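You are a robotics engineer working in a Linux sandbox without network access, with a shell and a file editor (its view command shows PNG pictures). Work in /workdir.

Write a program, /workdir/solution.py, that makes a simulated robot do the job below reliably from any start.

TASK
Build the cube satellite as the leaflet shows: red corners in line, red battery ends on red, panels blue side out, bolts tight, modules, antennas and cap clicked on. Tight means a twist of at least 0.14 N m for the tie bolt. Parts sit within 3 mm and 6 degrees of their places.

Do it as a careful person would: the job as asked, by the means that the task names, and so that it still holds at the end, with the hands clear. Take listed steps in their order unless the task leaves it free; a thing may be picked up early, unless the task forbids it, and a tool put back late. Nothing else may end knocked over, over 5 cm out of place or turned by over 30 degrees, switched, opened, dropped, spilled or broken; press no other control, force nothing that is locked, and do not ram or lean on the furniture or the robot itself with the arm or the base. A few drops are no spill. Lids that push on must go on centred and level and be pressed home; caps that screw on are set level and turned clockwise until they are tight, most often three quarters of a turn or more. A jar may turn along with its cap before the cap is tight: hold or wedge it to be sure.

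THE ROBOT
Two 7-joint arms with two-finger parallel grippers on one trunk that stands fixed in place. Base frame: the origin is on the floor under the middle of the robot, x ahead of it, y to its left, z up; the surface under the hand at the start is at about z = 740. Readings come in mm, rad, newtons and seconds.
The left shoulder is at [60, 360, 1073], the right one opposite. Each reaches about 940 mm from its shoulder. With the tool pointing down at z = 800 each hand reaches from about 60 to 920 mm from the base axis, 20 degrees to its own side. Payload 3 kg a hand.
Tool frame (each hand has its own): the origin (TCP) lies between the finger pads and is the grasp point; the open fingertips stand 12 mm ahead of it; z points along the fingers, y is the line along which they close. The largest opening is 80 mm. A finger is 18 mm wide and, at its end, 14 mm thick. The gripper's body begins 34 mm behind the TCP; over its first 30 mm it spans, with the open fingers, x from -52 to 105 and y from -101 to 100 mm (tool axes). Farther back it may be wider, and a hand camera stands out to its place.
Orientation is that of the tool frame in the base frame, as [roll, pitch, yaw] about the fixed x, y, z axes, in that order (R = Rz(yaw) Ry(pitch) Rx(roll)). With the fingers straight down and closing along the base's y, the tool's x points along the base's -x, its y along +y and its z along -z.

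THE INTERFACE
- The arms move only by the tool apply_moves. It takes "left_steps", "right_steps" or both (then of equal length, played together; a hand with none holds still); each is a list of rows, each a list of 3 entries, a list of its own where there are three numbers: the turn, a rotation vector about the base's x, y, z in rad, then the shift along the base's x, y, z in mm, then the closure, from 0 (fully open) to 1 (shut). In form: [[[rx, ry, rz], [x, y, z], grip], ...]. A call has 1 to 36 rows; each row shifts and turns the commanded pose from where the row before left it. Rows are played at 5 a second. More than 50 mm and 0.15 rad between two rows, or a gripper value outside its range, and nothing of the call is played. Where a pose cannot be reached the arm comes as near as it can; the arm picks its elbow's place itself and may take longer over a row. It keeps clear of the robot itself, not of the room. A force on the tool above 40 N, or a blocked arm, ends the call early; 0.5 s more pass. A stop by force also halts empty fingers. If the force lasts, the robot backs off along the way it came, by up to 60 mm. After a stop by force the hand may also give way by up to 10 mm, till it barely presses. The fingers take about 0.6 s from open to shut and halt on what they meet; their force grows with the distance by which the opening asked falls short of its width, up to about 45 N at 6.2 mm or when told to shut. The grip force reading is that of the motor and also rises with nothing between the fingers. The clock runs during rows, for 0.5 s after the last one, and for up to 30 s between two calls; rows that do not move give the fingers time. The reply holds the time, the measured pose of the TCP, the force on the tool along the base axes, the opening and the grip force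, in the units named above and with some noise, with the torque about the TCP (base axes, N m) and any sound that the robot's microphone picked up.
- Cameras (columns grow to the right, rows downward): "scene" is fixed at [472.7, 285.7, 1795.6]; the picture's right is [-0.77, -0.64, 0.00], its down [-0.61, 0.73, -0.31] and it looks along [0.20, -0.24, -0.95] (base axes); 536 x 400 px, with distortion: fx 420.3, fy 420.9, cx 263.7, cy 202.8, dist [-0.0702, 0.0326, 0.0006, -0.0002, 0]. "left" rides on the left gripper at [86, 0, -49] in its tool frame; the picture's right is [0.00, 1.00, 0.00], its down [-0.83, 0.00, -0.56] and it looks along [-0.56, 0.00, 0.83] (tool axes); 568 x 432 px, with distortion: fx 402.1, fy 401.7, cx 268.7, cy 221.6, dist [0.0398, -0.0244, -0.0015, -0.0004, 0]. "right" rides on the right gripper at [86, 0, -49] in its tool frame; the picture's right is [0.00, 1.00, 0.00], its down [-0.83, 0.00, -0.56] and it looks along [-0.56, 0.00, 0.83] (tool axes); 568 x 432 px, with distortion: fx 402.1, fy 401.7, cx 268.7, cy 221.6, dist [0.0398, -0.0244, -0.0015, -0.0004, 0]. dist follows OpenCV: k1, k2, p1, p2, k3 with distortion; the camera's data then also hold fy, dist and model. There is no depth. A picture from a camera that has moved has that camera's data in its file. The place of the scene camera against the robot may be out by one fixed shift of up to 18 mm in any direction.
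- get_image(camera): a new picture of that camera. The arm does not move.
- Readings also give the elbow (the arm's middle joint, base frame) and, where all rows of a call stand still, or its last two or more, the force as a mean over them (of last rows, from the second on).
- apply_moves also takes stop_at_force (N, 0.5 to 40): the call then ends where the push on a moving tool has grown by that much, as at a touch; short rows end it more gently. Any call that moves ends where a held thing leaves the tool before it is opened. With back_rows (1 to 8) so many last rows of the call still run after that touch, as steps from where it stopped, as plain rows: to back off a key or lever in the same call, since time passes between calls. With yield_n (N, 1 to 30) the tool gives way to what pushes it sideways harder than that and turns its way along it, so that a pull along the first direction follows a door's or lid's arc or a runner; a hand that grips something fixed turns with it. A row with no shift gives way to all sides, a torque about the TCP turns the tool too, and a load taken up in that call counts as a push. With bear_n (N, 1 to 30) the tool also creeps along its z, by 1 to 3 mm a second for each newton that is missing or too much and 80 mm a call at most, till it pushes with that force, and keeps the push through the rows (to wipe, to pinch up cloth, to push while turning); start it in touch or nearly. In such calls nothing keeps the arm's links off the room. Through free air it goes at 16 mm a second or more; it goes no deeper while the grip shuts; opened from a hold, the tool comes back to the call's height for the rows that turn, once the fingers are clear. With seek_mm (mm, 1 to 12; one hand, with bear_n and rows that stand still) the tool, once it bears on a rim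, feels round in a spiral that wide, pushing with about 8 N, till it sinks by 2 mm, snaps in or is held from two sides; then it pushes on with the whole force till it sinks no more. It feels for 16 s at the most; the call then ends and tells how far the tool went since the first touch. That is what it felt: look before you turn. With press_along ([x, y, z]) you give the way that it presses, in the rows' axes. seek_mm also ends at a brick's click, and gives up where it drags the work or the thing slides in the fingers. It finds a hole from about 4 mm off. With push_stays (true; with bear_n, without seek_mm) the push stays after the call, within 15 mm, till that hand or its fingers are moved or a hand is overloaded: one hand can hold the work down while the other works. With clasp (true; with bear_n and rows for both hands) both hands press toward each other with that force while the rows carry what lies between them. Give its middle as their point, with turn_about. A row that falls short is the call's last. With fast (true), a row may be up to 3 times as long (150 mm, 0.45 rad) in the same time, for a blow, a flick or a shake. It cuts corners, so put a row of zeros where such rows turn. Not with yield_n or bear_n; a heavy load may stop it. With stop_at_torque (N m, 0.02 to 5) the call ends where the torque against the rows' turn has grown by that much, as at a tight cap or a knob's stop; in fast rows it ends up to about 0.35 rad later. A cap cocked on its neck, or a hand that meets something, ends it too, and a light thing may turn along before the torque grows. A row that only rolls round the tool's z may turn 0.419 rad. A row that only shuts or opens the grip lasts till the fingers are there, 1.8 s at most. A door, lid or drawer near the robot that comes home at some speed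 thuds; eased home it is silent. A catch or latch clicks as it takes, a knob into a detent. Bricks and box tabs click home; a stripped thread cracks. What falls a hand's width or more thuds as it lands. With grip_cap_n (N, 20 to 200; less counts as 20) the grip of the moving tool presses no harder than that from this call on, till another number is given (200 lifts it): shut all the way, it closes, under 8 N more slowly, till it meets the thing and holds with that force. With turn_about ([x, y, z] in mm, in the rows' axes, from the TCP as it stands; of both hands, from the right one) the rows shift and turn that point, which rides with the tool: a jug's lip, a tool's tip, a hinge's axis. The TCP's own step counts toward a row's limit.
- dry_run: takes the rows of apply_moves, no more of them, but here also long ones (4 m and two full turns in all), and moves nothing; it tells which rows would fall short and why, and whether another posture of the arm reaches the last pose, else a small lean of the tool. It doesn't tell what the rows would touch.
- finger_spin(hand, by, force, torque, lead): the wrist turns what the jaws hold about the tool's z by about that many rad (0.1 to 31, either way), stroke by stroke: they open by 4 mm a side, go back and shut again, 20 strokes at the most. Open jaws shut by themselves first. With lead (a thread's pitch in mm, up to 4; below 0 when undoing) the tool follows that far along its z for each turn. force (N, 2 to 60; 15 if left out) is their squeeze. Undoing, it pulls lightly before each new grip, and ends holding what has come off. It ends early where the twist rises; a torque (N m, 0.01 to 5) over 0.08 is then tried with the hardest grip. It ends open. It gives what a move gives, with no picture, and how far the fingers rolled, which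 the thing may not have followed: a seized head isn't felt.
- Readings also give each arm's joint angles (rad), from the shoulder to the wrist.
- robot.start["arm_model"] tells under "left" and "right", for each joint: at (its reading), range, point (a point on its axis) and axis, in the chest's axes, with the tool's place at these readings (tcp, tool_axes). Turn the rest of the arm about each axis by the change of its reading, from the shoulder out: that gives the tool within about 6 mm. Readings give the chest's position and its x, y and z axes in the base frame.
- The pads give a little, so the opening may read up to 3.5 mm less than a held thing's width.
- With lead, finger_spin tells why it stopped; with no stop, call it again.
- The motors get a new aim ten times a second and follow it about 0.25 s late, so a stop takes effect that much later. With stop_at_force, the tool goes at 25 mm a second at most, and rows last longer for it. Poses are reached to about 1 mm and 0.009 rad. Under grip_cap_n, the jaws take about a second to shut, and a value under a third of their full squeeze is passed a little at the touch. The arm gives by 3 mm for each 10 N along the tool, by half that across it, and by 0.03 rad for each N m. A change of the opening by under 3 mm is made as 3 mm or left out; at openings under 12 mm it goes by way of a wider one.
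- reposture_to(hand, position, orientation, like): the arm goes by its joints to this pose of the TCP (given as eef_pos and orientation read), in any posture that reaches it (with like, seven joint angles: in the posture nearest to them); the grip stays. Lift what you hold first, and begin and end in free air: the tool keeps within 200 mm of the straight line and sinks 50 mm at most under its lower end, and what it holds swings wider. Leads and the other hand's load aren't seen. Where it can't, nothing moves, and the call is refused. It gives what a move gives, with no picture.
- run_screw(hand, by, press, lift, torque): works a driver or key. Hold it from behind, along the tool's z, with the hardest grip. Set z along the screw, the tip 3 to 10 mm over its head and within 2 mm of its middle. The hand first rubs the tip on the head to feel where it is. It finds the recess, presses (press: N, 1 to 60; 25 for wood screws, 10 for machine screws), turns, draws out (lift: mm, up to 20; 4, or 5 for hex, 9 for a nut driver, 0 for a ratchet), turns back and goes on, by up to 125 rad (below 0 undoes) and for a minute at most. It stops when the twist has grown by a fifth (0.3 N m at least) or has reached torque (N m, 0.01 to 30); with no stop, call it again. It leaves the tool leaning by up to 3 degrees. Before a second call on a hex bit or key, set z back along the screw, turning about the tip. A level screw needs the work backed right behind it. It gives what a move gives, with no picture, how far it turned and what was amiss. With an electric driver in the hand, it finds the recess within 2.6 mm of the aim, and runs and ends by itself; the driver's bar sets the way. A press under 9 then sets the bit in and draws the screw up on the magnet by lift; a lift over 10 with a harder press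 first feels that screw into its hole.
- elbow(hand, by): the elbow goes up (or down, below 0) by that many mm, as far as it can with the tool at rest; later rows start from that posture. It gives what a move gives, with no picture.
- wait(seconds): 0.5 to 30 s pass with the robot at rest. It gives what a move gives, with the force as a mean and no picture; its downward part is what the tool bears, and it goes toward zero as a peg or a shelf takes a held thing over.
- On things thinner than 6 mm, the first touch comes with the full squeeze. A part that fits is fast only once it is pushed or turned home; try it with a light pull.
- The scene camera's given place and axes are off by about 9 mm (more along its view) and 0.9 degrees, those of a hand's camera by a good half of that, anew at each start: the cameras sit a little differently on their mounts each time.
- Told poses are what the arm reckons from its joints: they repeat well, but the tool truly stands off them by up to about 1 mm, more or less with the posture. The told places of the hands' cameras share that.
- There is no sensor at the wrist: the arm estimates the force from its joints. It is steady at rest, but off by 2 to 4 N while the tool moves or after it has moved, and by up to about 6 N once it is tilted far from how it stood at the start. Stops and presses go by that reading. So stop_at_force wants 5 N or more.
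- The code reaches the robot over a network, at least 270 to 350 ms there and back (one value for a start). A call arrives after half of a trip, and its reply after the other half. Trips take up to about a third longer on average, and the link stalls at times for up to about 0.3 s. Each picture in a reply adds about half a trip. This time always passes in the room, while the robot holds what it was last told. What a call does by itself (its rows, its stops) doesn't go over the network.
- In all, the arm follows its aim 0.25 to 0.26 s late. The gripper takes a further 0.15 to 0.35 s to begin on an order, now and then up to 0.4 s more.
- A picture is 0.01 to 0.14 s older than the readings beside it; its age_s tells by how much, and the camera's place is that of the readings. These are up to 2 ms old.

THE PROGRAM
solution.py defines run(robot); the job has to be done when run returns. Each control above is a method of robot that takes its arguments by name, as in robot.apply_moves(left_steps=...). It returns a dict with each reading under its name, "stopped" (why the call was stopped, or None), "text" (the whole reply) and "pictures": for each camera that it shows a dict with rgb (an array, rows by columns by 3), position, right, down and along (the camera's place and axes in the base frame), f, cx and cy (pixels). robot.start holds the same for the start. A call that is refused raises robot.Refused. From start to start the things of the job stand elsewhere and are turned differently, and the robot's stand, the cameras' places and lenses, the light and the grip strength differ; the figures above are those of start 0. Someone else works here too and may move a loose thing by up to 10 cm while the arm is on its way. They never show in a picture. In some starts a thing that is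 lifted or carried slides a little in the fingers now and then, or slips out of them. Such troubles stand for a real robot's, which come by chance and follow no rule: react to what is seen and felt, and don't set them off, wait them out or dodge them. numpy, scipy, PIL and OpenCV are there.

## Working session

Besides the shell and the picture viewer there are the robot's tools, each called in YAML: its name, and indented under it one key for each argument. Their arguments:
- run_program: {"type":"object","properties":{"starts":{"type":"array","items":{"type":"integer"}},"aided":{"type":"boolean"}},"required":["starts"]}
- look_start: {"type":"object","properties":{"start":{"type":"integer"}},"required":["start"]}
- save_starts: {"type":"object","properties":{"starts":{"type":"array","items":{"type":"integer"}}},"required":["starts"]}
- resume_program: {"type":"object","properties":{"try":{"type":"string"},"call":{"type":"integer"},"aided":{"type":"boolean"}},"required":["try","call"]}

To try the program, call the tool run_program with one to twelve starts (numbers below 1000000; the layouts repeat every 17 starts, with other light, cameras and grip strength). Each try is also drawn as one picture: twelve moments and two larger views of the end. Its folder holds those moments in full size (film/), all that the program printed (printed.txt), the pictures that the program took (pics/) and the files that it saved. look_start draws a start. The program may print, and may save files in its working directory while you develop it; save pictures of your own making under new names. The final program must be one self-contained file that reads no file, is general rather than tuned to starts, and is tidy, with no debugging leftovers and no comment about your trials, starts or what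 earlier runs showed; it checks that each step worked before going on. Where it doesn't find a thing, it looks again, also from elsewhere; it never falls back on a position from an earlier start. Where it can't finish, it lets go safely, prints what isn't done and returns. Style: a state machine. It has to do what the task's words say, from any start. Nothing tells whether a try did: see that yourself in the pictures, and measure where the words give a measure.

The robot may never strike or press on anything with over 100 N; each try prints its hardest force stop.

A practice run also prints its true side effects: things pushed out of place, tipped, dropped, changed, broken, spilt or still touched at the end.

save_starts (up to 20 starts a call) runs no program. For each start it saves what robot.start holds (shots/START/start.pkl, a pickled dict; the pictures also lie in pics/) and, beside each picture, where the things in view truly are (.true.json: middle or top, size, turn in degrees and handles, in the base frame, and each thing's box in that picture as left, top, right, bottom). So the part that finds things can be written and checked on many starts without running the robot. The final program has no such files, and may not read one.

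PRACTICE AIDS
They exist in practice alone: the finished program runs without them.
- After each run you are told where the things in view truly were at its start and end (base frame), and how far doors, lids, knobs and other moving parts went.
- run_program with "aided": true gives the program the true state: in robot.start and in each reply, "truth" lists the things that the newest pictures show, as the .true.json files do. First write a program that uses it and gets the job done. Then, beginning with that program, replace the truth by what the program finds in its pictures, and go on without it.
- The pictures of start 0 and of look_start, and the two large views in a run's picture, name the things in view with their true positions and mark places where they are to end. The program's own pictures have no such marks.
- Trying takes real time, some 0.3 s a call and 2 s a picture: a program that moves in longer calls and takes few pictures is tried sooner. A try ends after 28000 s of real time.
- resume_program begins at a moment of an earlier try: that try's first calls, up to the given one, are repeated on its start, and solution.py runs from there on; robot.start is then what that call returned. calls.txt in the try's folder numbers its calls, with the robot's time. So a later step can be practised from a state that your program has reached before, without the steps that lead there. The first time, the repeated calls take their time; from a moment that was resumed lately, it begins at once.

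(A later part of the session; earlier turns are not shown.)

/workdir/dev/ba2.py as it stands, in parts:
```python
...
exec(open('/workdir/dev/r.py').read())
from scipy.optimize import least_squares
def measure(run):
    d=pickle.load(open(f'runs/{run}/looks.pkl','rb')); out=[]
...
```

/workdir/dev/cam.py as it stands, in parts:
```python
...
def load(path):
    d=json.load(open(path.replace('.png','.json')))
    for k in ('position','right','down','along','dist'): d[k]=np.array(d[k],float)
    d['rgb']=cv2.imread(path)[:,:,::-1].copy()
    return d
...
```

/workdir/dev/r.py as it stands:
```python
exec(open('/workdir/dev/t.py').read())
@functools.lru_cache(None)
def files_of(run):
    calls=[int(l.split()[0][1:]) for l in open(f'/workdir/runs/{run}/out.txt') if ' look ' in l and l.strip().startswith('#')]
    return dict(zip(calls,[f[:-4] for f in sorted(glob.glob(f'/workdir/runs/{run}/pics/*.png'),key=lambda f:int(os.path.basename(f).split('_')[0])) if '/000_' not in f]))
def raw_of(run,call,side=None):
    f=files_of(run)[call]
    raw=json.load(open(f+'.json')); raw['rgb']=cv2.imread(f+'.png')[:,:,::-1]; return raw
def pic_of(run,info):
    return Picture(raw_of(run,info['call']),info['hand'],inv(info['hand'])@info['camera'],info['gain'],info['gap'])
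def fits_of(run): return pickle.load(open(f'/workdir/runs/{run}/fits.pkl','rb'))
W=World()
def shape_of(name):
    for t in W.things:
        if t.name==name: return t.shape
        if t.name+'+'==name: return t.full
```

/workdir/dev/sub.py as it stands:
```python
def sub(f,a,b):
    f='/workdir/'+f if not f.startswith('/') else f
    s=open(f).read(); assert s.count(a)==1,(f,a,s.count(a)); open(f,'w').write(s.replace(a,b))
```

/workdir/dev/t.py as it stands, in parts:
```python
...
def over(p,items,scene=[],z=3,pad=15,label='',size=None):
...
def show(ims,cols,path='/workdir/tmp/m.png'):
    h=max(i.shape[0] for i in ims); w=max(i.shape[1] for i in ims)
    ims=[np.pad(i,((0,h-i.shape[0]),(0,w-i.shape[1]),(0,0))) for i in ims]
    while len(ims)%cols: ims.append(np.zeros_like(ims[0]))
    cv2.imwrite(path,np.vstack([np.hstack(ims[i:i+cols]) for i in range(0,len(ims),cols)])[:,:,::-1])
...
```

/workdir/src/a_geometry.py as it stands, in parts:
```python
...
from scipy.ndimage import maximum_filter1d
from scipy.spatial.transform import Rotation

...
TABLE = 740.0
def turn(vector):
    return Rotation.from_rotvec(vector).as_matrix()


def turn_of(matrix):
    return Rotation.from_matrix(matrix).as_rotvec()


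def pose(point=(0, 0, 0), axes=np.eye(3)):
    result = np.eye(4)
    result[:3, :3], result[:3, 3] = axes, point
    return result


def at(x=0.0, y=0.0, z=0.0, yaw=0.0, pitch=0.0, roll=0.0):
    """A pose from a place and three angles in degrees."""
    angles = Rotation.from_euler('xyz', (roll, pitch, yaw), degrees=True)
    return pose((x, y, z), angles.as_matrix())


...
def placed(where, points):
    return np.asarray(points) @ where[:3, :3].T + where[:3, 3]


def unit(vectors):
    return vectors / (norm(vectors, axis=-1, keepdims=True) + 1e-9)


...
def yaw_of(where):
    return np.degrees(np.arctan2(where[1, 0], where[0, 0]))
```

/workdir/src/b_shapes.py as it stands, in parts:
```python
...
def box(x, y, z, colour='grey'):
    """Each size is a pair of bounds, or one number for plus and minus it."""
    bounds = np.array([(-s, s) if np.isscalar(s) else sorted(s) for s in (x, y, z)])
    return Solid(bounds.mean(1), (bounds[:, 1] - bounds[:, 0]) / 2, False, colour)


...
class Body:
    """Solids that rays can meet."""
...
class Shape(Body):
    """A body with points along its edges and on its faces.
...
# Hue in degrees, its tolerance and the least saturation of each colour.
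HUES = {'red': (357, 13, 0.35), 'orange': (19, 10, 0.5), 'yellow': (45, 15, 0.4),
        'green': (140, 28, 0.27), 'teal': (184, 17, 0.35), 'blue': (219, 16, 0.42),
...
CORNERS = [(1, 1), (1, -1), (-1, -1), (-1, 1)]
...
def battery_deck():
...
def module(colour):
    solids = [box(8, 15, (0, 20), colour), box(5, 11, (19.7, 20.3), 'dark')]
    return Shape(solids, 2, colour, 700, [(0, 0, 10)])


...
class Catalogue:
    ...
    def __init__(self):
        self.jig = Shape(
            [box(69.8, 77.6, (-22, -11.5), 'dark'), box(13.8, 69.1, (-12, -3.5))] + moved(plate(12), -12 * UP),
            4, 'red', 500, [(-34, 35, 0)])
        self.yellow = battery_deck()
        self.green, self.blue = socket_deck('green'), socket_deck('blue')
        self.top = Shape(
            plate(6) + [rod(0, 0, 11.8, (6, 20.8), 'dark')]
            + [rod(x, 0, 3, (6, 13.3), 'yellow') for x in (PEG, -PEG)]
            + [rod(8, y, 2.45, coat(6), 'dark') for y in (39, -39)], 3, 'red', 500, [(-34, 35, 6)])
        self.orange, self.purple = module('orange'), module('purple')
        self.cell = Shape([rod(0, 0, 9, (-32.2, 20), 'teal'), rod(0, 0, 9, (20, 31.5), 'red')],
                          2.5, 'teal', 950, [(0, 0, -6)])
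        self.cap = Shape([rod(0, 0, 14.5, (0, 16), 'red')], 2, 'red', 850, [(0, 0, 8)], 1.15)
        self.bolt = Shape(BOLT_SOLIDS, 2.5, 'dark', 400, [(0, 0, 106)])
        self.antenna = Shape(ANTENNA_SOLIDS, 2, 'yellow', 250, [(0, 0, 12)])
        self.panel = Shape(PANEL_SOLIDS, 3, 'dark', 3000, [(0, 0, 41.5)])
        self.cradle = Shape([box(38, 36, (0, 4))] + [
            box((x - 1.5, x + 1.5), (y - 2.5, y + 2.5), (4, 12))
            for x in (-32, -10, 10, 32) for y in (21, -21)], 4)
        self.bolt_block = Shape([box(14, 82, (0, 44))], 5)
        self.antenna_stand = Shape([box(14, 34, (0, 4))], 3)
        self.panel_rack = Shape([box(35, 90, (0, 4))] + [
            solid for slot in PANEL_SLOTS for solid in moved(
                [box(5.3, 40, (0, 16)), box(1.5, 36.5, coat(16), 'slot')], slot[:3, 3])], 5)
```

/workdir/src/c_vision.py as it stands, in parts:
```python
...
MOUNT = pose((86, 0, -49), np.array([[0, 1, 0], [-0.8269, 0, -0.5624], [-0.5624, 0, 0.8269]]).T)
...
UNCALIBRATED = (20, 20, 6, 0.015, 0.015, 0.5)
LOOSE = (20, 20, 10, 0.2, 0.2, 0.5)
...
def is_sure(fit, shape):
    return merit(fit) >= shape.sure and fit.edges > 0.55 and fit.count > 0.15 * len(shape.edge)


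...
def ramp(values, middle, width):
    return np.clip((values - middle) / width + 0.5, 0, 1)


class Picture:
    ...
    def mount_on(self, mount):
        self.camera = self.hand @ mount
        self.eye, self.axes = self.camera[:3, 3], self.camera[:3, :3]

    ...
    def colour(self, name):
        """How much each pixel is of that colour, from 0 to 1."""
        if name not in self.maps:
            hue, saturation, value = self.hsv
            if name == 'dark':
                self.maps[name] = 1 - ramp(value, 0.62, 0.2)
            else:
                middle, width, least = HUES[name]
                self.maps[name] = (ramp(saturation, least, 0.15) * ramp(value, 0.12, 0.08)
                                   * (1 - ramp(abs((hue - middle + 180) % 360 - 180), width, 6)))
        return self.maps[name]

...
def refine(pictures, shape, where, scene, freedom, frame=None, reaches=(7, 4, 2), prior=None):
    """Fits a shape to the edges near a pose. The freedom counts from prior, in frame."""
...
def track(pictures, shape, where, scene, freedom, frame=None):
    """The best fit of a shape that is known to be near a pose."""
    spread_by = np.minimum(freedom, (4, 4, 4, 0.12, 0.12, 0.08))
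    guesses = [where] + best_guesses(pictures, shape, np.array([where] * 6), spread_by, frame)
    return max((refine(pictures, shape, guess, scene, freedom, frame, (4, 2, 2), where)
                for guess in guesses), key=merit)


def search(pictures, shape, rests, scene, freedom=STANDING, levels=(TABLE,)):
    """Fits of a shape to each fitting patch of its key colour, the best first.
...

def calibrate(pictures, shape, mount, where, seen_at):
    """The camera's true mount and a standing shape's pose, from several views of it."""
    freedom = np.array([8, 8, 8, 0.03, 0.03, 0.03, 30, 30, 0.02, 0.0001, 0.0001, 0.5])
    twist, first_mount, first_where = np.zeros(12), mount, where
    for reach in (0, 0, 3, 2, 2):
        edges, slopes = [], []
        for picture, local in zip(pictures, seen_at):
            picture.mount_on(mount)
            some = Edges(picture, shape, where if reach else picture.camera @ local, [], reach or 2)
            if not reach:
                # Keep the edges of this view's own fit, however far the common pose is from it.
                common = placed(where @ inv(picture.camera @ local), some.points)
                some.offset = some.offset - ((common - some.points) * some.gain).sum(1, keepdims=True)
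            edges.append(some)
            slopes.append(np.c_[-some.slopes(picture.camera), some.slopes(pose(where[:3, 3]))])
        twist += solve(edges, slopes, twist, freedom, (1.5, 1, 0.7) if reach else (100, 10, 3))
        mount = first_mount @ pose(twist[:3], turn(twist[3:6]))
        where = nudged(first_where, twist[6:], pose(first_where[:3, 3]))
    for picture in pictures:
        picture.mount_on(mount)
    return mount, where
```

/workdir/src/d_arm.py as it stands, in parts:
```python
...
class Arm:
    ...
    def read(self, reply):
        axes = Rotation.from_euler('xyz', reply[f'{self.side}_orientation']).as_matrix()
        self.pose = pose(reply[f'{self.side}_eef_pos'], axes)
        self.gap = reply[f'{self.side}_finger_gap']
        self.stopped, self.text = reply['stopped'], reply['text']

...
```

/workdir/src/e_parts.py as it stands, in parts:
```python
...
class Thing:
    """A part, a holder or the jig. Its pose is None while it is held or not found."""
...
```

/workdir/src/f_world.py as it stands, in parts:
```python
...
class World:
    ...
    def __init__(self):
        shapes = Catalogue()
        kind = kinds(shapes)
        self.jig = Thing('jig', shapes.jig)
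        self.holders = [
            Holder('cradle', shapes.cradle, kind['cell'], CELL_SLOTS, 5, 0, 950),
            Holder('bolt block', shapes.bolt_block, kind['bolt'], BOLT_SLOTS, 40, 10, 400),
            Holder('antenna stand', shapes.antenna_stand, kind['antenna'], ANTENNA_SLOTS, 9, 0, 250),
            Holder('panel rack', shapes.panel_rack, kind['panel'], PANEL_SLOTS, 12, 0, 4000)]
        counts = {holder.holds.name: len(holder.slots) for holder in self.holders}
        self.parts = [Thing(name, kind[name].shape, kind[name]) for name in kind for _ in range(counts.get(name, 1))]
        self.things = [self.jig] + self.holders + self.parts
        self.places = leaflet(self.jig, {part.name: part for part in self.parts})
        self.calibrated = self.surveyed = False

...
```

```bash
cd /workdir; python3 - <<'EOF'
exec(open('/workdir/dev/sub.py').read())
s=open('src/c_vision.py').read()
i=s.index('def calibrate(')
s=s[:i]+'''def calibrate(sightings, jig):
    """The camera's true mount and the jig's pose.

    A sighting is a shape, its pose before the camera, and the hand's pose; None for what rides on the hand.
    """
    def unpack(x):
        return MOUNT @ pose(x[:3], turn(x[3:6] / 500)), jig @ at(*x[6:])

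    def misses(x):
        mount, where = unpack(x)
        result = [x / (10, 10, 10, 10, 10, 10, 99, 99, 1.5, 99)]
        for shape, seen, hand in sightings:
            expected = inv(mount) if hand is None else inv(hand @ mount) @ where
            a, b = placed(seen, shape.marks), placed(expected, shape.marks)
            result.append((unit(a) - unit(b)).ravel() * (1500 if hand is None else 600))
        return np.concatenate(result)

    return unpack(least_squares(misses, np.zeros(10), loss='soft_l1').x)
'''
open('src/c_vision.py','w').write(s)
sub('src/a_geometry.py',"from scipy.spatial.transform","from scipy.optimize import least_squares\nfrom scipy.spatial.transform")
sub('src/b_shapes.py',"box(69.8, 77.6, (-22, -11.5), 'dark'), box(13.8, 69.1, (-12, -3.5))]","box(69.8, 77.6, (-22, -11), 'dark'), box(13.8, 69.5, (-12, -3.4))]")
sub('src/b_shapes.py',"        self.yellow = battery_deck()","""        self.jig.marks = [(50 * a, 50 * b, 0) for a, b in CORNERS]
        self.pads = Shape([box(8.75, (40 * side, 49.35 * side), (-5.5, 9.7), 'dark') for side in (1, -1)], 1)
        self.pads.marks = [(8.75, 49.35 * side, 9.7) for side in (1, -1)]
        self.yellow = battery_deck()""")
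sub('src/b_shapes.py',"[box(8, 15, (0, 20), colour), box(5, 11, (19.7, 20.3), 'dark')]","[box(8, 15, (0.4, 20.4), colour), box(5, 11, (20.1, 20.7), 'dark')]")
sub('src/b_shapes.py',"""Shape([box(38, 36, (0, 4))] + [
            box((x - 1.5, x + 1.5), (y - 2.5, y + 2.5), (4, 12))""","""Shape([box(38, 36, (0, 4.5))] + [
            box((x - 1.5, x + 1.5), (y - 2.5, y + 2.5), (4, 12))""")
sub('src/b_shapes.py',"box(14, 82, (0, 44))","box(14, 82, (0, 44.4))")
sub('src/b_shapes.py',"box(14, 34, (0, 4))","box(14, 34, (0, 4.5))")
sub('src/b_shapes.py',"'red': (357, 13, 0.35)","'red': (353, 17, 0.35)")
sub('src/c_vision.py',"""                self.maps[name] = (ramp(saturation, least, 0.15)""","""                least *= 1 - 0.45 * ramp(value, 1.45, 0.5)  # Glare bleaches a colour.
                self.maps[name] = (ramp(saturation, least, 0.15)""")
sub('src/f_world.py',"        self.jig = Thing('jig', shapes.jig)","        self.jig, self.pads = Thing('jig', shapes.jig), shapes.pads")
EOF
cat > dev/c1.py <<'EOF'
import os; os.environ['OMP_NUM_THREADS']=os.environ['OPENBLAS_NUM_THREADS']='1'
exec(open('/workdir/dev/r.py').read())
import copy
ims=[]
for run in ['024_start3','024_start5','024_start6','024_start7','024_start9']:
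    d=pickle.load(open(f'runs/{run}/looks.pkl','rb')); R=pickle.load(open(f'tmp/mount_{run}.pkl','rb'))
    for side,sl in (('left',slice(1,6)),('right',slice(0,3))):
        ps=[pic_of(run,l) for l in [l for l in d['looks'] if l['side']==side][sl]]; jig=at(770,100,762); S=[]; es=[]
        for p in ps:
            p.mount_on(MOUNT); fits=search([p],W.jig.shape,[at(z=22)],[],UNCALIBRATED,TABLE+np.array([-9,0,9]))
            if fits and is_sure(fits[0],W.jig.shape): f=refine([p],W.jig.shape,fits[0].pose,[],LOOSE); S.append((W.jig.shape,inv(p.camera)@f.pose,p.hand)); es.append(f.edges)
        M0,J=calibrate(S,jig)
        q=copy.copy(ps[0]); q.rgb=np.median([p.rgb for p in ps],axis=0) if len(sys.argv)>1 else np.max([p.rgb for p in ps],axis=0); q.maps={}; q.__dict__.pop('hsv',None); q.hand=np.eye(4); q.mount_on(M0); q.fingers=Body([box(1,1,(-900,-800))])
        f=track([q],W.pads,np.eye(4),[],(4,4,4,.01,.01,.01))
        M,J=calibrate(S+[(W.pads,inv(M0)@f.pose,None)],jig); B=R[side]
        def err(M): return '%s %s near %s'%((M-B)[:3,3],(1000*turn_of(B[:3,:3].T@M[:3,:3])).round(1),(placed(M@inv(B),(0,0,30))-(0,0,30)))
        print(run,side,len(S),'pads e%.2f c%.2f n%d'%f[1:],'| jig only',err(M0),'| with pads',err(M),J[:3,3],'%.2f'%yaw_of(J))
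        ims.append(over(q,[(W.pads,f.pose)],z=1.4,pad=10))
show(ims,2)
EOF
python3 dev/c1.py
```

```text
024_start3 left 5 pads e0.54 c0.23 n90 | jig only [-0.65 -0.08 -0.99] [2.5 0.4 3. ] near [-0.48 -0.14 -0.77] | with pads [ 0.12  0.59 -1.35] [-0.7 -2.1  7.2] near [ 0.05  0.12 -1.42] [770.71 100.05 763.69] -0.44
024_start3 right 3 pads e0.67 c0.45 n191 | jig only [-0.18 -1.09 -0.82] [ 1.6  4.5 -2.7] near [-0.05 -0.52 -0.69] | with pads [ 0.14 -0.25  0.01] [ 0.7  1.9 -0.1] near [ 0.2  -0.03  0.07] [769.66  99.98 761.65] -0.01
024_start5 left 5 pads e0.77 c0.20 n133 | jig only [-0.22  1.28  0.15] [ 3.2 -5.9  8.3] near [0.08 0.33 0.45] | with pads [-0.46  0.69 -0.63] [ 4.9 -3.9  5.2] near [-0.04  0.07 -0.19] [770.99 100.18 761.96] -0.39
024_start5 right 3 pads e0.66 c0.31 n214 | jig only [-0.55 -1.89 -0.9 ] [ 2.8  6.7 -8.5] near [-0.34 -0.92 -0.67] | with pads [-0.17  0.16 -0.25] [ 1.8  0.5 -2. ] near [-0.02  0.26 -0.1 ] [770.92  99.08 761.35] 0.04
024_start6 left 5 pads e0.69 c0.24 n147 | jig only [-0.67  0.23 -0.13] [ 4.1 -0.7  3.4] near [-0.33  0.05  0.23] | with pads [-0.01 -0.33  0.16] [ 1.1  1.4 -1.6] near [ 0.07 -0.13  0.25] [770.51 100.1  761.75] 0.14
024_start6 right 3 pads e0.76 c0.46 n178 | jig only [-0.88 -1.03 -1.06] [ 5.4  3.1 -4.4] near [-0.43 -0.55 -0.58] | with pads [-0.39 -0.04 -0.6 ] [4.1 0.1 0. ] near [-0.05 -0.03 -0.24] [769.7  100.55 761.79] 0.11
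024_start7 left 5 pads e0.52 c0.22 n93 | jig only [-0.29  1.14 -0.59] [ 2.8 -4.9  3.3] near [-0.09  0.51 -0.35] | with pads [-0.31  0.65 -0.45] [ 2.7 -3.   2.9] near [-0.12  0.23 -0.22] [769.86 100.83 761.76] -0.25
024_start7 right 3 pads e0.72 c0.44 n163 | jig only [-0.46 -2.55 -0.91] [ 2.8  8.3 -7.7] near [-0.25 -1.37 -0.66] | with pads [-0.04 -0.29 -0.16] [1.9 1.5 0.1] near [ 0.11 -0.12  0.  ] [770.39 100.17 761.26] 0.08
024_start9 left 5 pads e0.73 c0.19 n186 | jig only [-0.67  1.78  0.3 ] [ 4.7 -6.5  7.7] near [-0.29  0.82  0.71] | with pads [-0.43  0.38 -0.07] [ 3.9 -1.4  3.3] near [-0.11  0.13  0.27] [770.14 100.36 761.07] -0.15
024_start9 right 3 pads e0.56 c0.55 n85 | jig only [-0.76 -1.34 -1.85] [ 3.7  4.8 -5.1] near [-0.51 -0.68 -1.54] | with pads [-0.41  0.02 -1.1 ] [2.8 0.7 0.3] near [-0.21  0.09 -0.86] [770.07  99.92 761.53] 0.04
```

View /workdir/tmp/m.png

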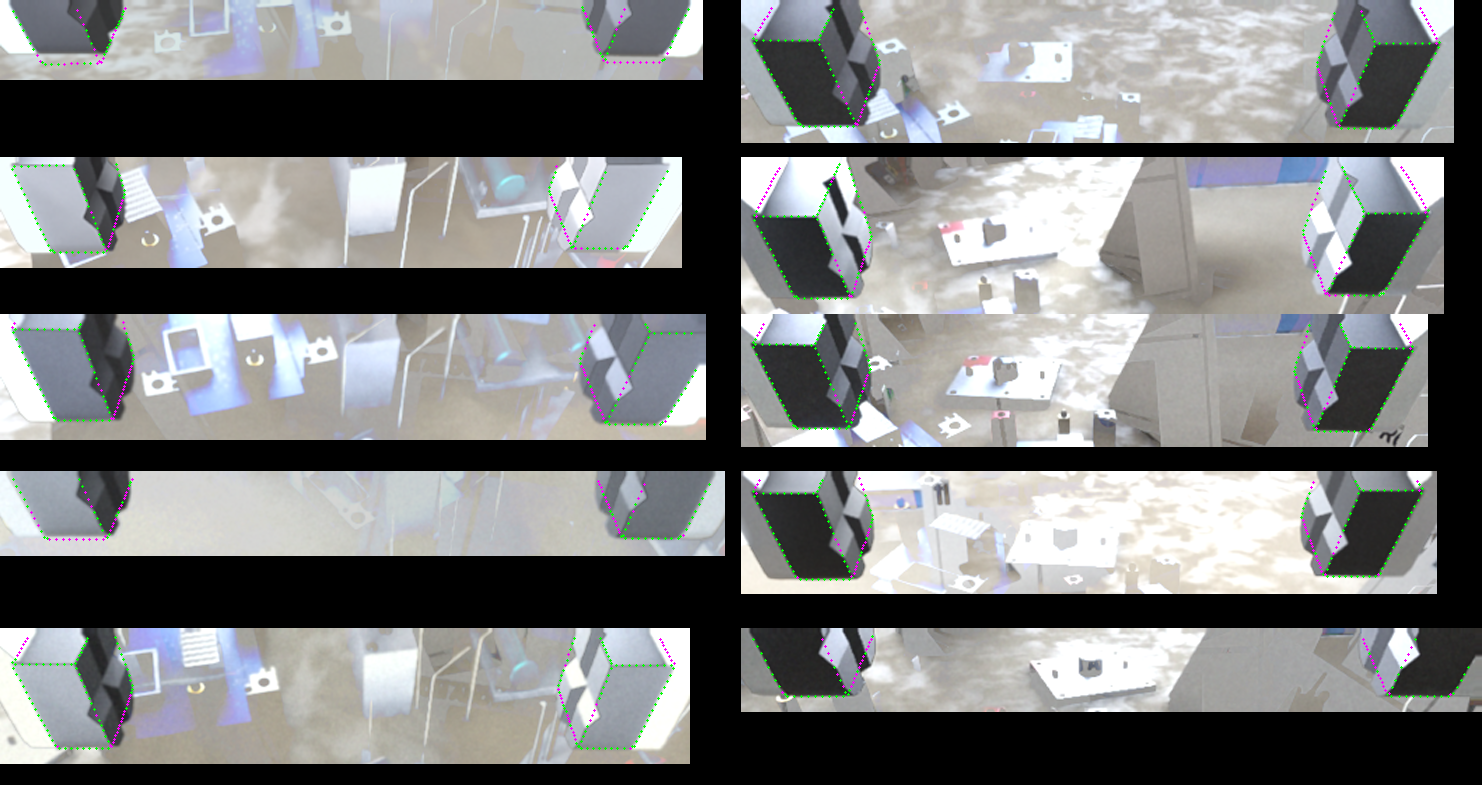

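```bash
cd /workdir; wc -l src/*.py dev/*.py; cat src/a_geometry.py src/b_shapes.py
```

```text
    86 src/a_geometry.py
   246 src/b_shapes.py
   339 src/c_vision.py
   152 src/d_arm.py
   154 src/e_parts.py
   199 src/f_world.py
    53 src/g_hands.py
   423 src/h_job.py
   100 dev/arm0.py
    57 dev/ba1.py
    41 dev/ba2.py
    42 dev/base.py
     6 dev/build.py
    19 dev/c1.py
    36 dev/cam.py
    12 dev/d1.py
    16 dev/e1.py
    34 dev/e2.py
    23 dev/e3.py
    14 dev/e4.py
    36 dev/e5.py
    17 dev/f1.py
    27 dev/g0.py
    24 dev/g1.py
    18 dev/g2.py
    13 dev/g3.py
    86 dev/hooks.py
    15 dev/log.py
   132 dev/mock.py
    14 dev/mont.py
    13 dev/p1.py
    16 dev/r.py
    12 dev/sh.py
     3 dev/sub.py
    25 dev/t.py
     7 dev/t1.py
    11 dev/t2.py
    12 dev/t3.py
    26 dev/t4.py
    42 dev/t6.py
    64 dev/vis0.py
    27 dev/x1.py
    10 dev/x2.py
    51 dev/x3.py
    39 dev/x4.py
    32 dev/x5.py
    31 dev/x6.py
    75 dev/x7.py
    16 dev/x8.py
    13 dev/x9.py
  2959 total
"""Builds the cube satellite of the leaflet with two arms and their cameras.

Every thing is a shape of boxes and cylinders. The shapes are fitted to the
pictures, on the table and in the fingers, and grips and ways are planned
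against them. The state machine at the end takes each part through
find, pick, carry, set, secure and check. Lengths are in mm.
"""
import functools
import itertools
from collections import namedtuple

import cv2
import numpy as np
from numpy.linalg import inv, norm
from scipy.ndimage import maximum_filter1d
from scipy.optimize import least_squares
from scipy.spatial.transform import Rotation

# ---------------------------------------------------------------- geometry

X, Y, UP = np.eye(3)
TABLE = 740.0


def turn(vector):
    return Rotation.from_rotvec(vector).as_matrix()


def turn_of(matrix):
    return Rotation.from_matrix(matrix).as_rotvec()


def pose(point=(0, 0, 0), axes=np.eye(3)):
    result = np.eye(4)
    result[:3, :3], result[:3, 3] = axes, point
    return result


def at(x=0.0, y=0.0, z=0.0, yaw=0.0, pitch=0.0, roll=0.0):
    """A pose from a place and three angles in degrees."""
    angles = Rotation.from_euler('xyz', (roll, pitch, yaw), degrees=True)
    return pose((x, y, z), angles.as_matrix())


def tool(x=0.0, y=0.0, z=0.0, yaw=0.0, lean=0.0):
    """Fingers down. Yaw 0 has the camera behind; a lean raises the camera."""
    return at(x, y, z, yaw, 180 + lean)


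def shifted(where, by):
    result = np.array(where)
    result[..., :3, 3] += by
    return result


def placed(where, points):
    return np.asarray(points) @ where[:3, :3].T + where[:3, 3]


def unit(vectors):
    return vectors / (norm(vectors, axis=-1, keepdims=True) + 1e-9)


def nudged(where, twist, frame):
    """The pose after a small shift and turn given in another frame."""
    return frame @ pose(twist[:3], turn(twist[3:])) @ inv(frame) @ where


def apart(a, b):
    """Distance and angle in degrees between two poses."""
    return (norm(a[:3, 3] - b[:3, 3]),
            np.degrees(norm(turn_of(a[:3, :3].T @ b[:3, :3]))))


def halfway(a, b):
    return pose((a[:3, 3] + b[:3, 3]) / 2, a[:3, :3] @ turn(turn_of(a[:3, :3].T @ b[:3, :3]) / 2))


def tilt_of(where):
    return np.degrees(np.arccos(np.clip(where[..., 2, 2], -1, 1)))


def yaw_of(where):
    return np.degrees(np.arctan2(where[1, 0], where[0, 0]))


# ------------------------------------------------------------------ shapes

Solid = namedtuple('Solid', 'middle half is_round colour')
PAINT = 0.3


def box(x, y, z, colour='grey'):
    """Each size is a pair of bounds, or one number for plus and minus it."""
    bounds = np.array([(-s, s) if np.isscalar(s) else sorted(s) for s in (x, y, z)])
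    return Solid(bounds.mean(1), (bounds[:, 1] - bounds[:, 0]) / 2, False, colour)


def rod(x, y, radius, z, colour='grey'):
    return box((x - radius, x + radius), (y - radius, y + radius), z, colour)._replace(is_round=True)


def coat(level):
    """The bounds of paint on a face."""
    return level - np.sign(level) * PAINT, level + np.sign(level) * 0.02


def moved(solids, by):
    return [solid._replace(middle=solid.middle + by) for solid in solids]


def spread(half, spacing):
    count = max(1, round(2 * half / spacing))
    return (2 * np.arange(count) + 1 - count) * half / count


def edges_of(solid, spacing):
    """Yields point, direction, the two faces' normals and a sideways radius."""
    middle, half = solid.middle, solid.half
    if solid.is_round:
        for angle in spread(np.pi, min(0.7, spacing / half[0])):
            out = np.array([np.cos(angle), np.sin(angle), 0])
            for end in (UP, -UP):
                yield middle + out * half[0] + end * half[2], np.cross(UP, out), end, out, 0
        for z, side in itertools.product(spread(half[2], spacing), (1, -1)):
            if half[2] > 1:
                yield middle + UP * z, UP, X, -X, side * half[0]
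        return
    for k, a, b in itertools.product(range(3), (1, -1), (1, -1)):
        along, one, other = np.roll(np.eye(3), -k, axis=0)
        for s in spread(half[k], spacing) if half[k] > 0.9 else ():
            yield middle + along * s + (a * one + b * other) * half, along, a * one, b * other, 0


def faces_of(solid, spacing):
    """Yields point and normal."""
    middle, half = solid.middle, solid.half
    if solid.is_round:
        for angle, z in itertools.product(spread(np.pi, min(1, spacing / half[0])),
                                          spread(half[2], spacing)):
            out = np.array([np.cos(angle), np.sin(angle), 0])
            if half[2] > 1:
                yield middle + out * half[0] + UP * z, out
    for k, sign in itertools.product([2] if solid.is_round else range(3), (1, -1)):
        out, one, other = np.roll(np.eye(3), -k, axis=0)
        for a, b in itertools.product(spread(half @ one, spacing), spread(half @ other, spacing)):
            fits = np.hypot(a, b) < 0.85 * half[0] if solid.is_round else True
            if fits and min(half @ one, half @ other) > 0.7:
                yield middle + sign * out * half + a * one + b * other, sign * out


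class Body:
    """Solids that rays can meet."""

    def __init__(self, solids):
        self.solids = solids
        self.middle, self.half, self.is_round, self.colour = map(np.array, zip(*solids))
        low, high = (self.middle - self.half).min(0), (self.middle + self.half).max(0)
        self.centre, self.radius = (low + high) / 2, norm(high - low) / 2

    def first_hit(self, origins, rays, grow=0.0):
        """For each ray, at how many of its lengths its line enters a solid."""
        rays = np.atleast_2d(rays) + 1e-7
        origins = np.atleast_2d(origins)
        half = np.maximum(self.half + np.reshape(grow, (-1, 1)), 0)
        start = [origins[:, k, None] - self.middle[:, k] for k in range(3)]
        near, far = -np.inf, np.inf
        for k in range(3):
            middle, width = -start[k] / rays[:, k, None], half[:, k] / abs(rays[:, k, None])
            near, far = np.maximum(near, middle - width), np.minimum(far, middle + width)
        k = self.is_round
        if k.any():
            x, y, dx, dy = start[0][:, k], start[1][:, k], rays[:, :1], rays[:, 1:2]
            a, b = dx * dx + dy * dy, x * dx + y * dy
            root = np.sqrt(np.maximum(b * b - a * (x * x + y * y - half[k, 0] ** 2), 0))
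            near[:, k] = np.maximum(near[:, k], (-b - root) / a)
            far[:, k] = np.minimum(far[:, k], (-b + root) / a)
        return np.where(near < far, near, np.inf).min(1)

    def lowest(self, where):
        """The height of the body's lowest point at a pose."""
        rise = abs(where[2, :3])
        round_drop = self.half[:, 2] * rise[2] + self.half[:, 0] * norm(rise[:2])
        return (placed(where, self.middle)[:, 2] - np.where(self.is_round, round_drop, self.half @ rise)).min()

    def colour_at(self, points):
        """The colour of the last solid around each point; '' in the air."""
        offset = abs(points[:, None] - self.middle)
        inside = (offset < self.half).all(2)
        inside &= ~self.is_round | (norm(offset[..., :2], axis=2) < self.half[:, 0])
        last = len(self.solids) - 1 - inside[:, ::-1].argmax(1)
        return np.where(inside.any(1), self.colour[last], '')


class Shape(Body):
    """A body with points along its edges and on its faces.

    A search starts from patches of the key colour, of about the given area,
    that show at one of the anchors. A fit with the merit sure counts as found.
    """

    def __init__(self, solids, spacing, key=None, area=0, anchors=((0, 0, 0),), sure=1.0):
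        super().__init__(solids)
        self.key, self.area, self.anchors, self.sure = key, area, np.array(anchors, float), sure
        rows = [row for solid in solids for row in edges_of(solid, spacing)]
        point, along, one, other, side = map(np.array, zip(*rows))
        air, left, right, core = (self.colour_at(point + 0.1 * (a * one + b * other))
                                  for a, b in ((1, 1), (1, -1), (-1, 1), (-1, -1)))
        smooth = ((air == left) & (right == core)) | ((air == right) & (left == core))
        keep = (((air == '') | (left == '') | (right == '')) & ~smooth) | (side != 0)
        self.edge, self.along, self.side = point[keep], along[keep], side[keep]
        self.flanks = one[keep], other[keep]
        rows = [row for solid in solids for row in faces_of(solid, 1.6 * spacing)]
        point, normal = map(np.array, zip(*rows))
        keep = self.colour_at(point + 0.1 * normal) == ''
        self.skin = np.vstack([self.edge[self.side == 0], point[keep]])
        colour = self.colour_at(point - 0.1 * normal)
        keep &= np.isin(colour, list(HUES) + ['dark'])
        self.face, self.normal, self.face_colour = point[keep], normal[keep], colour[keep]

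    def outline(self, where, eye):
        """Edge points and their directions as seen from eye."""
        points, along = placed(where, self.edge), self.along @ where[:3, :3].T
        return points + self.side[:, None] * unit(np.cross(along, eye - points)), along


# Hue in degrees, its tolerance and the least saturation of each colour.
HUES = {'red': (353, 17, 0.35), 'orange': (19, 10, 0.5), 'yellow': (45, 15, 0.4),
        'green': (140, 28, 0.27), 'teal': (184, 17, 0.35), 'blue': (219, 16, 0.42),
        'purple': (268, 21, 0.3)}
CORNERS = [(1, 1), (1, -1), (-1, -1), (-1, 1)]
STOREY, SLOT, HOLE, PEG = 28.0, 46.4, 43.0, 37.0


def plate(height):
    """The square plate with four holes and a red corner, as on the jig and the top."""
    red = [box(x, y, (0, height + 0.02), 'red') for x, y in (
        ((-50.02, -39), (22, 39)), ((-39, -24), (26, 50.02)))]
    holes = [rod(HOLE * a, HOLE * b, 2.6, coat(height), 'dark') for a, b in CORNERS]
    return [box(50, 50, (0, height))] + red + holes


def deck(colour):
    solids = [box(44.5, 36, (1, 2.6), colour), box(36, 44.5, (1, 2.6), colour)]
    for a, b in CORNERS:
        paint = 'red' if (a, b) == (-1, 1) else 'grey'
        solids += [box((36 * a, 50 * a), (36 * b, 50 * b), (0, STOREY), paint),
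                   rod(HOLE * a, HOLE * b, 2.85, coat(STOREY), 'dark')]
        for low, high in ((48, 50), (42.5, 44.7)):
            solids += [box((33 * a, 36 * a), (low * b, high * b), (0, STOREY), paint),
                       box((low * a, high * a), (33 * b, 36 * b), (0, STOREY), paint)]
    for y in (39, -39):
        solids += [rod(8, y, 4.5, (2, STOREY), 'brass'), rod(8, y, 2, (STOREY, 32))]
    return solids


def filled(holder, part, slots, area):
    """The shape of a holder with a part in each slot, in the parts' axes."""
    axes = slots[0][:3, :3]
    points = [slot[:3, 3] @ axes for slot in slots]
    solids = [solid._replace(middle=solid.middle @ axes, half=abs(solid.half @ axes)) for solid in holder.solids]
    solids += [solid for point in points for solid in moved(part.solids, point)]
    return Shape(solids, 4, part.key, area, points + part.anchors[0], 1.1)


def battery_deck():
    solids = deck('yellow') + [box(5.9, 20, (2, 24), 'dark')]
    for a in (1, -1):
        solids += [box((20.5 * a, 38.5 * a), (-33, -8.7), coat(2.6), 'red'),
                   box((24 * a, 35 * a), (-35.5, -33.5), (2, 16), 'red'),
                   box((24 * a, 35 * a), (33.5, 35.5), (2, 16))]
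        solids += [box((x * a - 1, x * a + 1), (y - 3.3, y + 3.3), (2, 11), 'dark')
                   for x in (19.3, 39.7) for y in (24, -24)]
    return Shape(solids, 4, 'yellow', 5000)


def socket_deck(colour):
    rim = [box((-37.35, -34.6), 18.35, (2, 9)), box((-17.4, -14.65), 18.35, (2, 9)),
           box((-37.35, -14.65), (15.6, 18.35), (2, 9)), box((-37.35, -14.65), (-18.35, -15.6), (2, 9))]
    return Shape(deck(colour) + rim + [box((2, 22), 18, (2, 23))], 4, colour, 5000)


def module(colour):
    solids = [box(8, 15, (0.4, 20.4), colour), box(5, 11, (20.1, 20.7), 'dark')]
    return Shape(solids, 2, colour, 700, [(0, 0, 10)])


BOLT_SOLIDS = [rod(0, 0, 2.5, (0, 100)), rod(0, 0, 9.7, (99.8, 111.5), 'dark')]
ANTENNA_SOLIDS = [rod(0, 0, 6.7, (1, 21), 'yellow'), rod(0, 0, 5, (0, 24), 'yellow'),
                  rod(0, 0, 2, (24, 76.5), 'dark')]
PANEL_SOLIDS = [box(1, 35.2, (2.5, 80.3)), box(1, 32.8, (0, 82.8)),
                box(coat(-1), 32, (4, 79), 'gold'), box(coat(-1.02), 27.7, (7.6, 39.9), 'dark'),
                box(coat(-1.02), 27.7, (42.8, 75.2), 'dark')]
BOLT_SLOTS = [at(0, y, 4) for y in (66, 22, -22, -66)]
ANTENNA_SLOTS = [at(0, y, 4) for y in (20, -20)]
PANEL_SLOTS = [at(x, y, 4) for x in (-24, 24) for y in (46, -46)]
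CELL_SLOTS = [at(x, 0, 15, roll=90) for x in (-21, 21)]


class Catalogue:
    """The shapes of the parts and their holders."""

    def __init__(self):
        self.jig = Shape(
            [box(69.8, 77.6, (-22, -11), 'dark'), box(13.8, 69.5, (-12, -3.4))] + moved(plate(12), -12 * UP),
            4, 'red', 500, [(-34, 35, 0)])
        self.jig.marks = [(50 * a, 50 * b, 0) for a, b in CORNERS]
        self.pads = Shape([box(8.75, (40 * side, 49.35 * side), (-5.5, 9.7), 'dark') for side in (1, -1)], 1)
        self.pads.marks = [(8.75, 49.35 * side, 9.7) for side in (1, -1)]
        self.yellow = battery_deck()
        self.green, self.blue = socket_deck('green'), socket_deck('blue')
        self.top = Shape(
            plate(6) + [rod(0, 0, 11.8, (6, 20.8), 'dark')]
            + [rod(x, 0, 3, (6, 13.3), 'yellow') for x in (PEG, -PEG)]
            + [rod(8, y, 2.45, coat(6), 'dark') for y in (39, -39)], 3, 'red', 500, [(-34, 35, 6)])
        self.orange, self.purple = module('orange'), module('purple')
        self.cell = Shape([rod(0, 0, 9, (-32.2, 20), 'teal'), rod(0, 0, 9, (20, 31.5), 'red')],
                          2.5, 'teal', 950, [(0, 0, -6)])
        self.cap = Shape([rod(0, 0, 14.5, (0, 16), 'red')], 2, 'red', 850, [(0, 0, 8)], 1.15)
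        self.bolt = Shape(BOLT_SOLIDS, 2.5, 'dark', 400, [(0, 0, 106)])
        self.antenna = Shape(ANTENNA_SOLIDS, 2, 'yellow', 250, [(0, 0, 12)])
        self.panel = Shape(PANEL_SOLIDS, 3, 'dark', 3000, [(0, 0, 41.5)])
        self.cradle = Shape([box(38, 36, (0, 4.5))] + [
            box((x - 1.5, x + 1.5), (y - 2.5, y + 2.5), (4, 12))
            for x in (-32, -10, 10, 32) for y in (21, -21)], 4)
        self.bolt_block = Shape([box(14, 82, (0, 44.4))], 5)
        self.antenna_stand = Shape([box(14, 34, (0, 4.5))], 3)
        self.panel_rack = Shape([box(35, 90, (0, 4))] + [
            solid for slot in PANEL_SLOTS for solid in moved(
                [box(5.3, 40, (0, 16)), box(1.5, 36.5, coat(16), 'slot')], slot[:3, 3])], 5)
```

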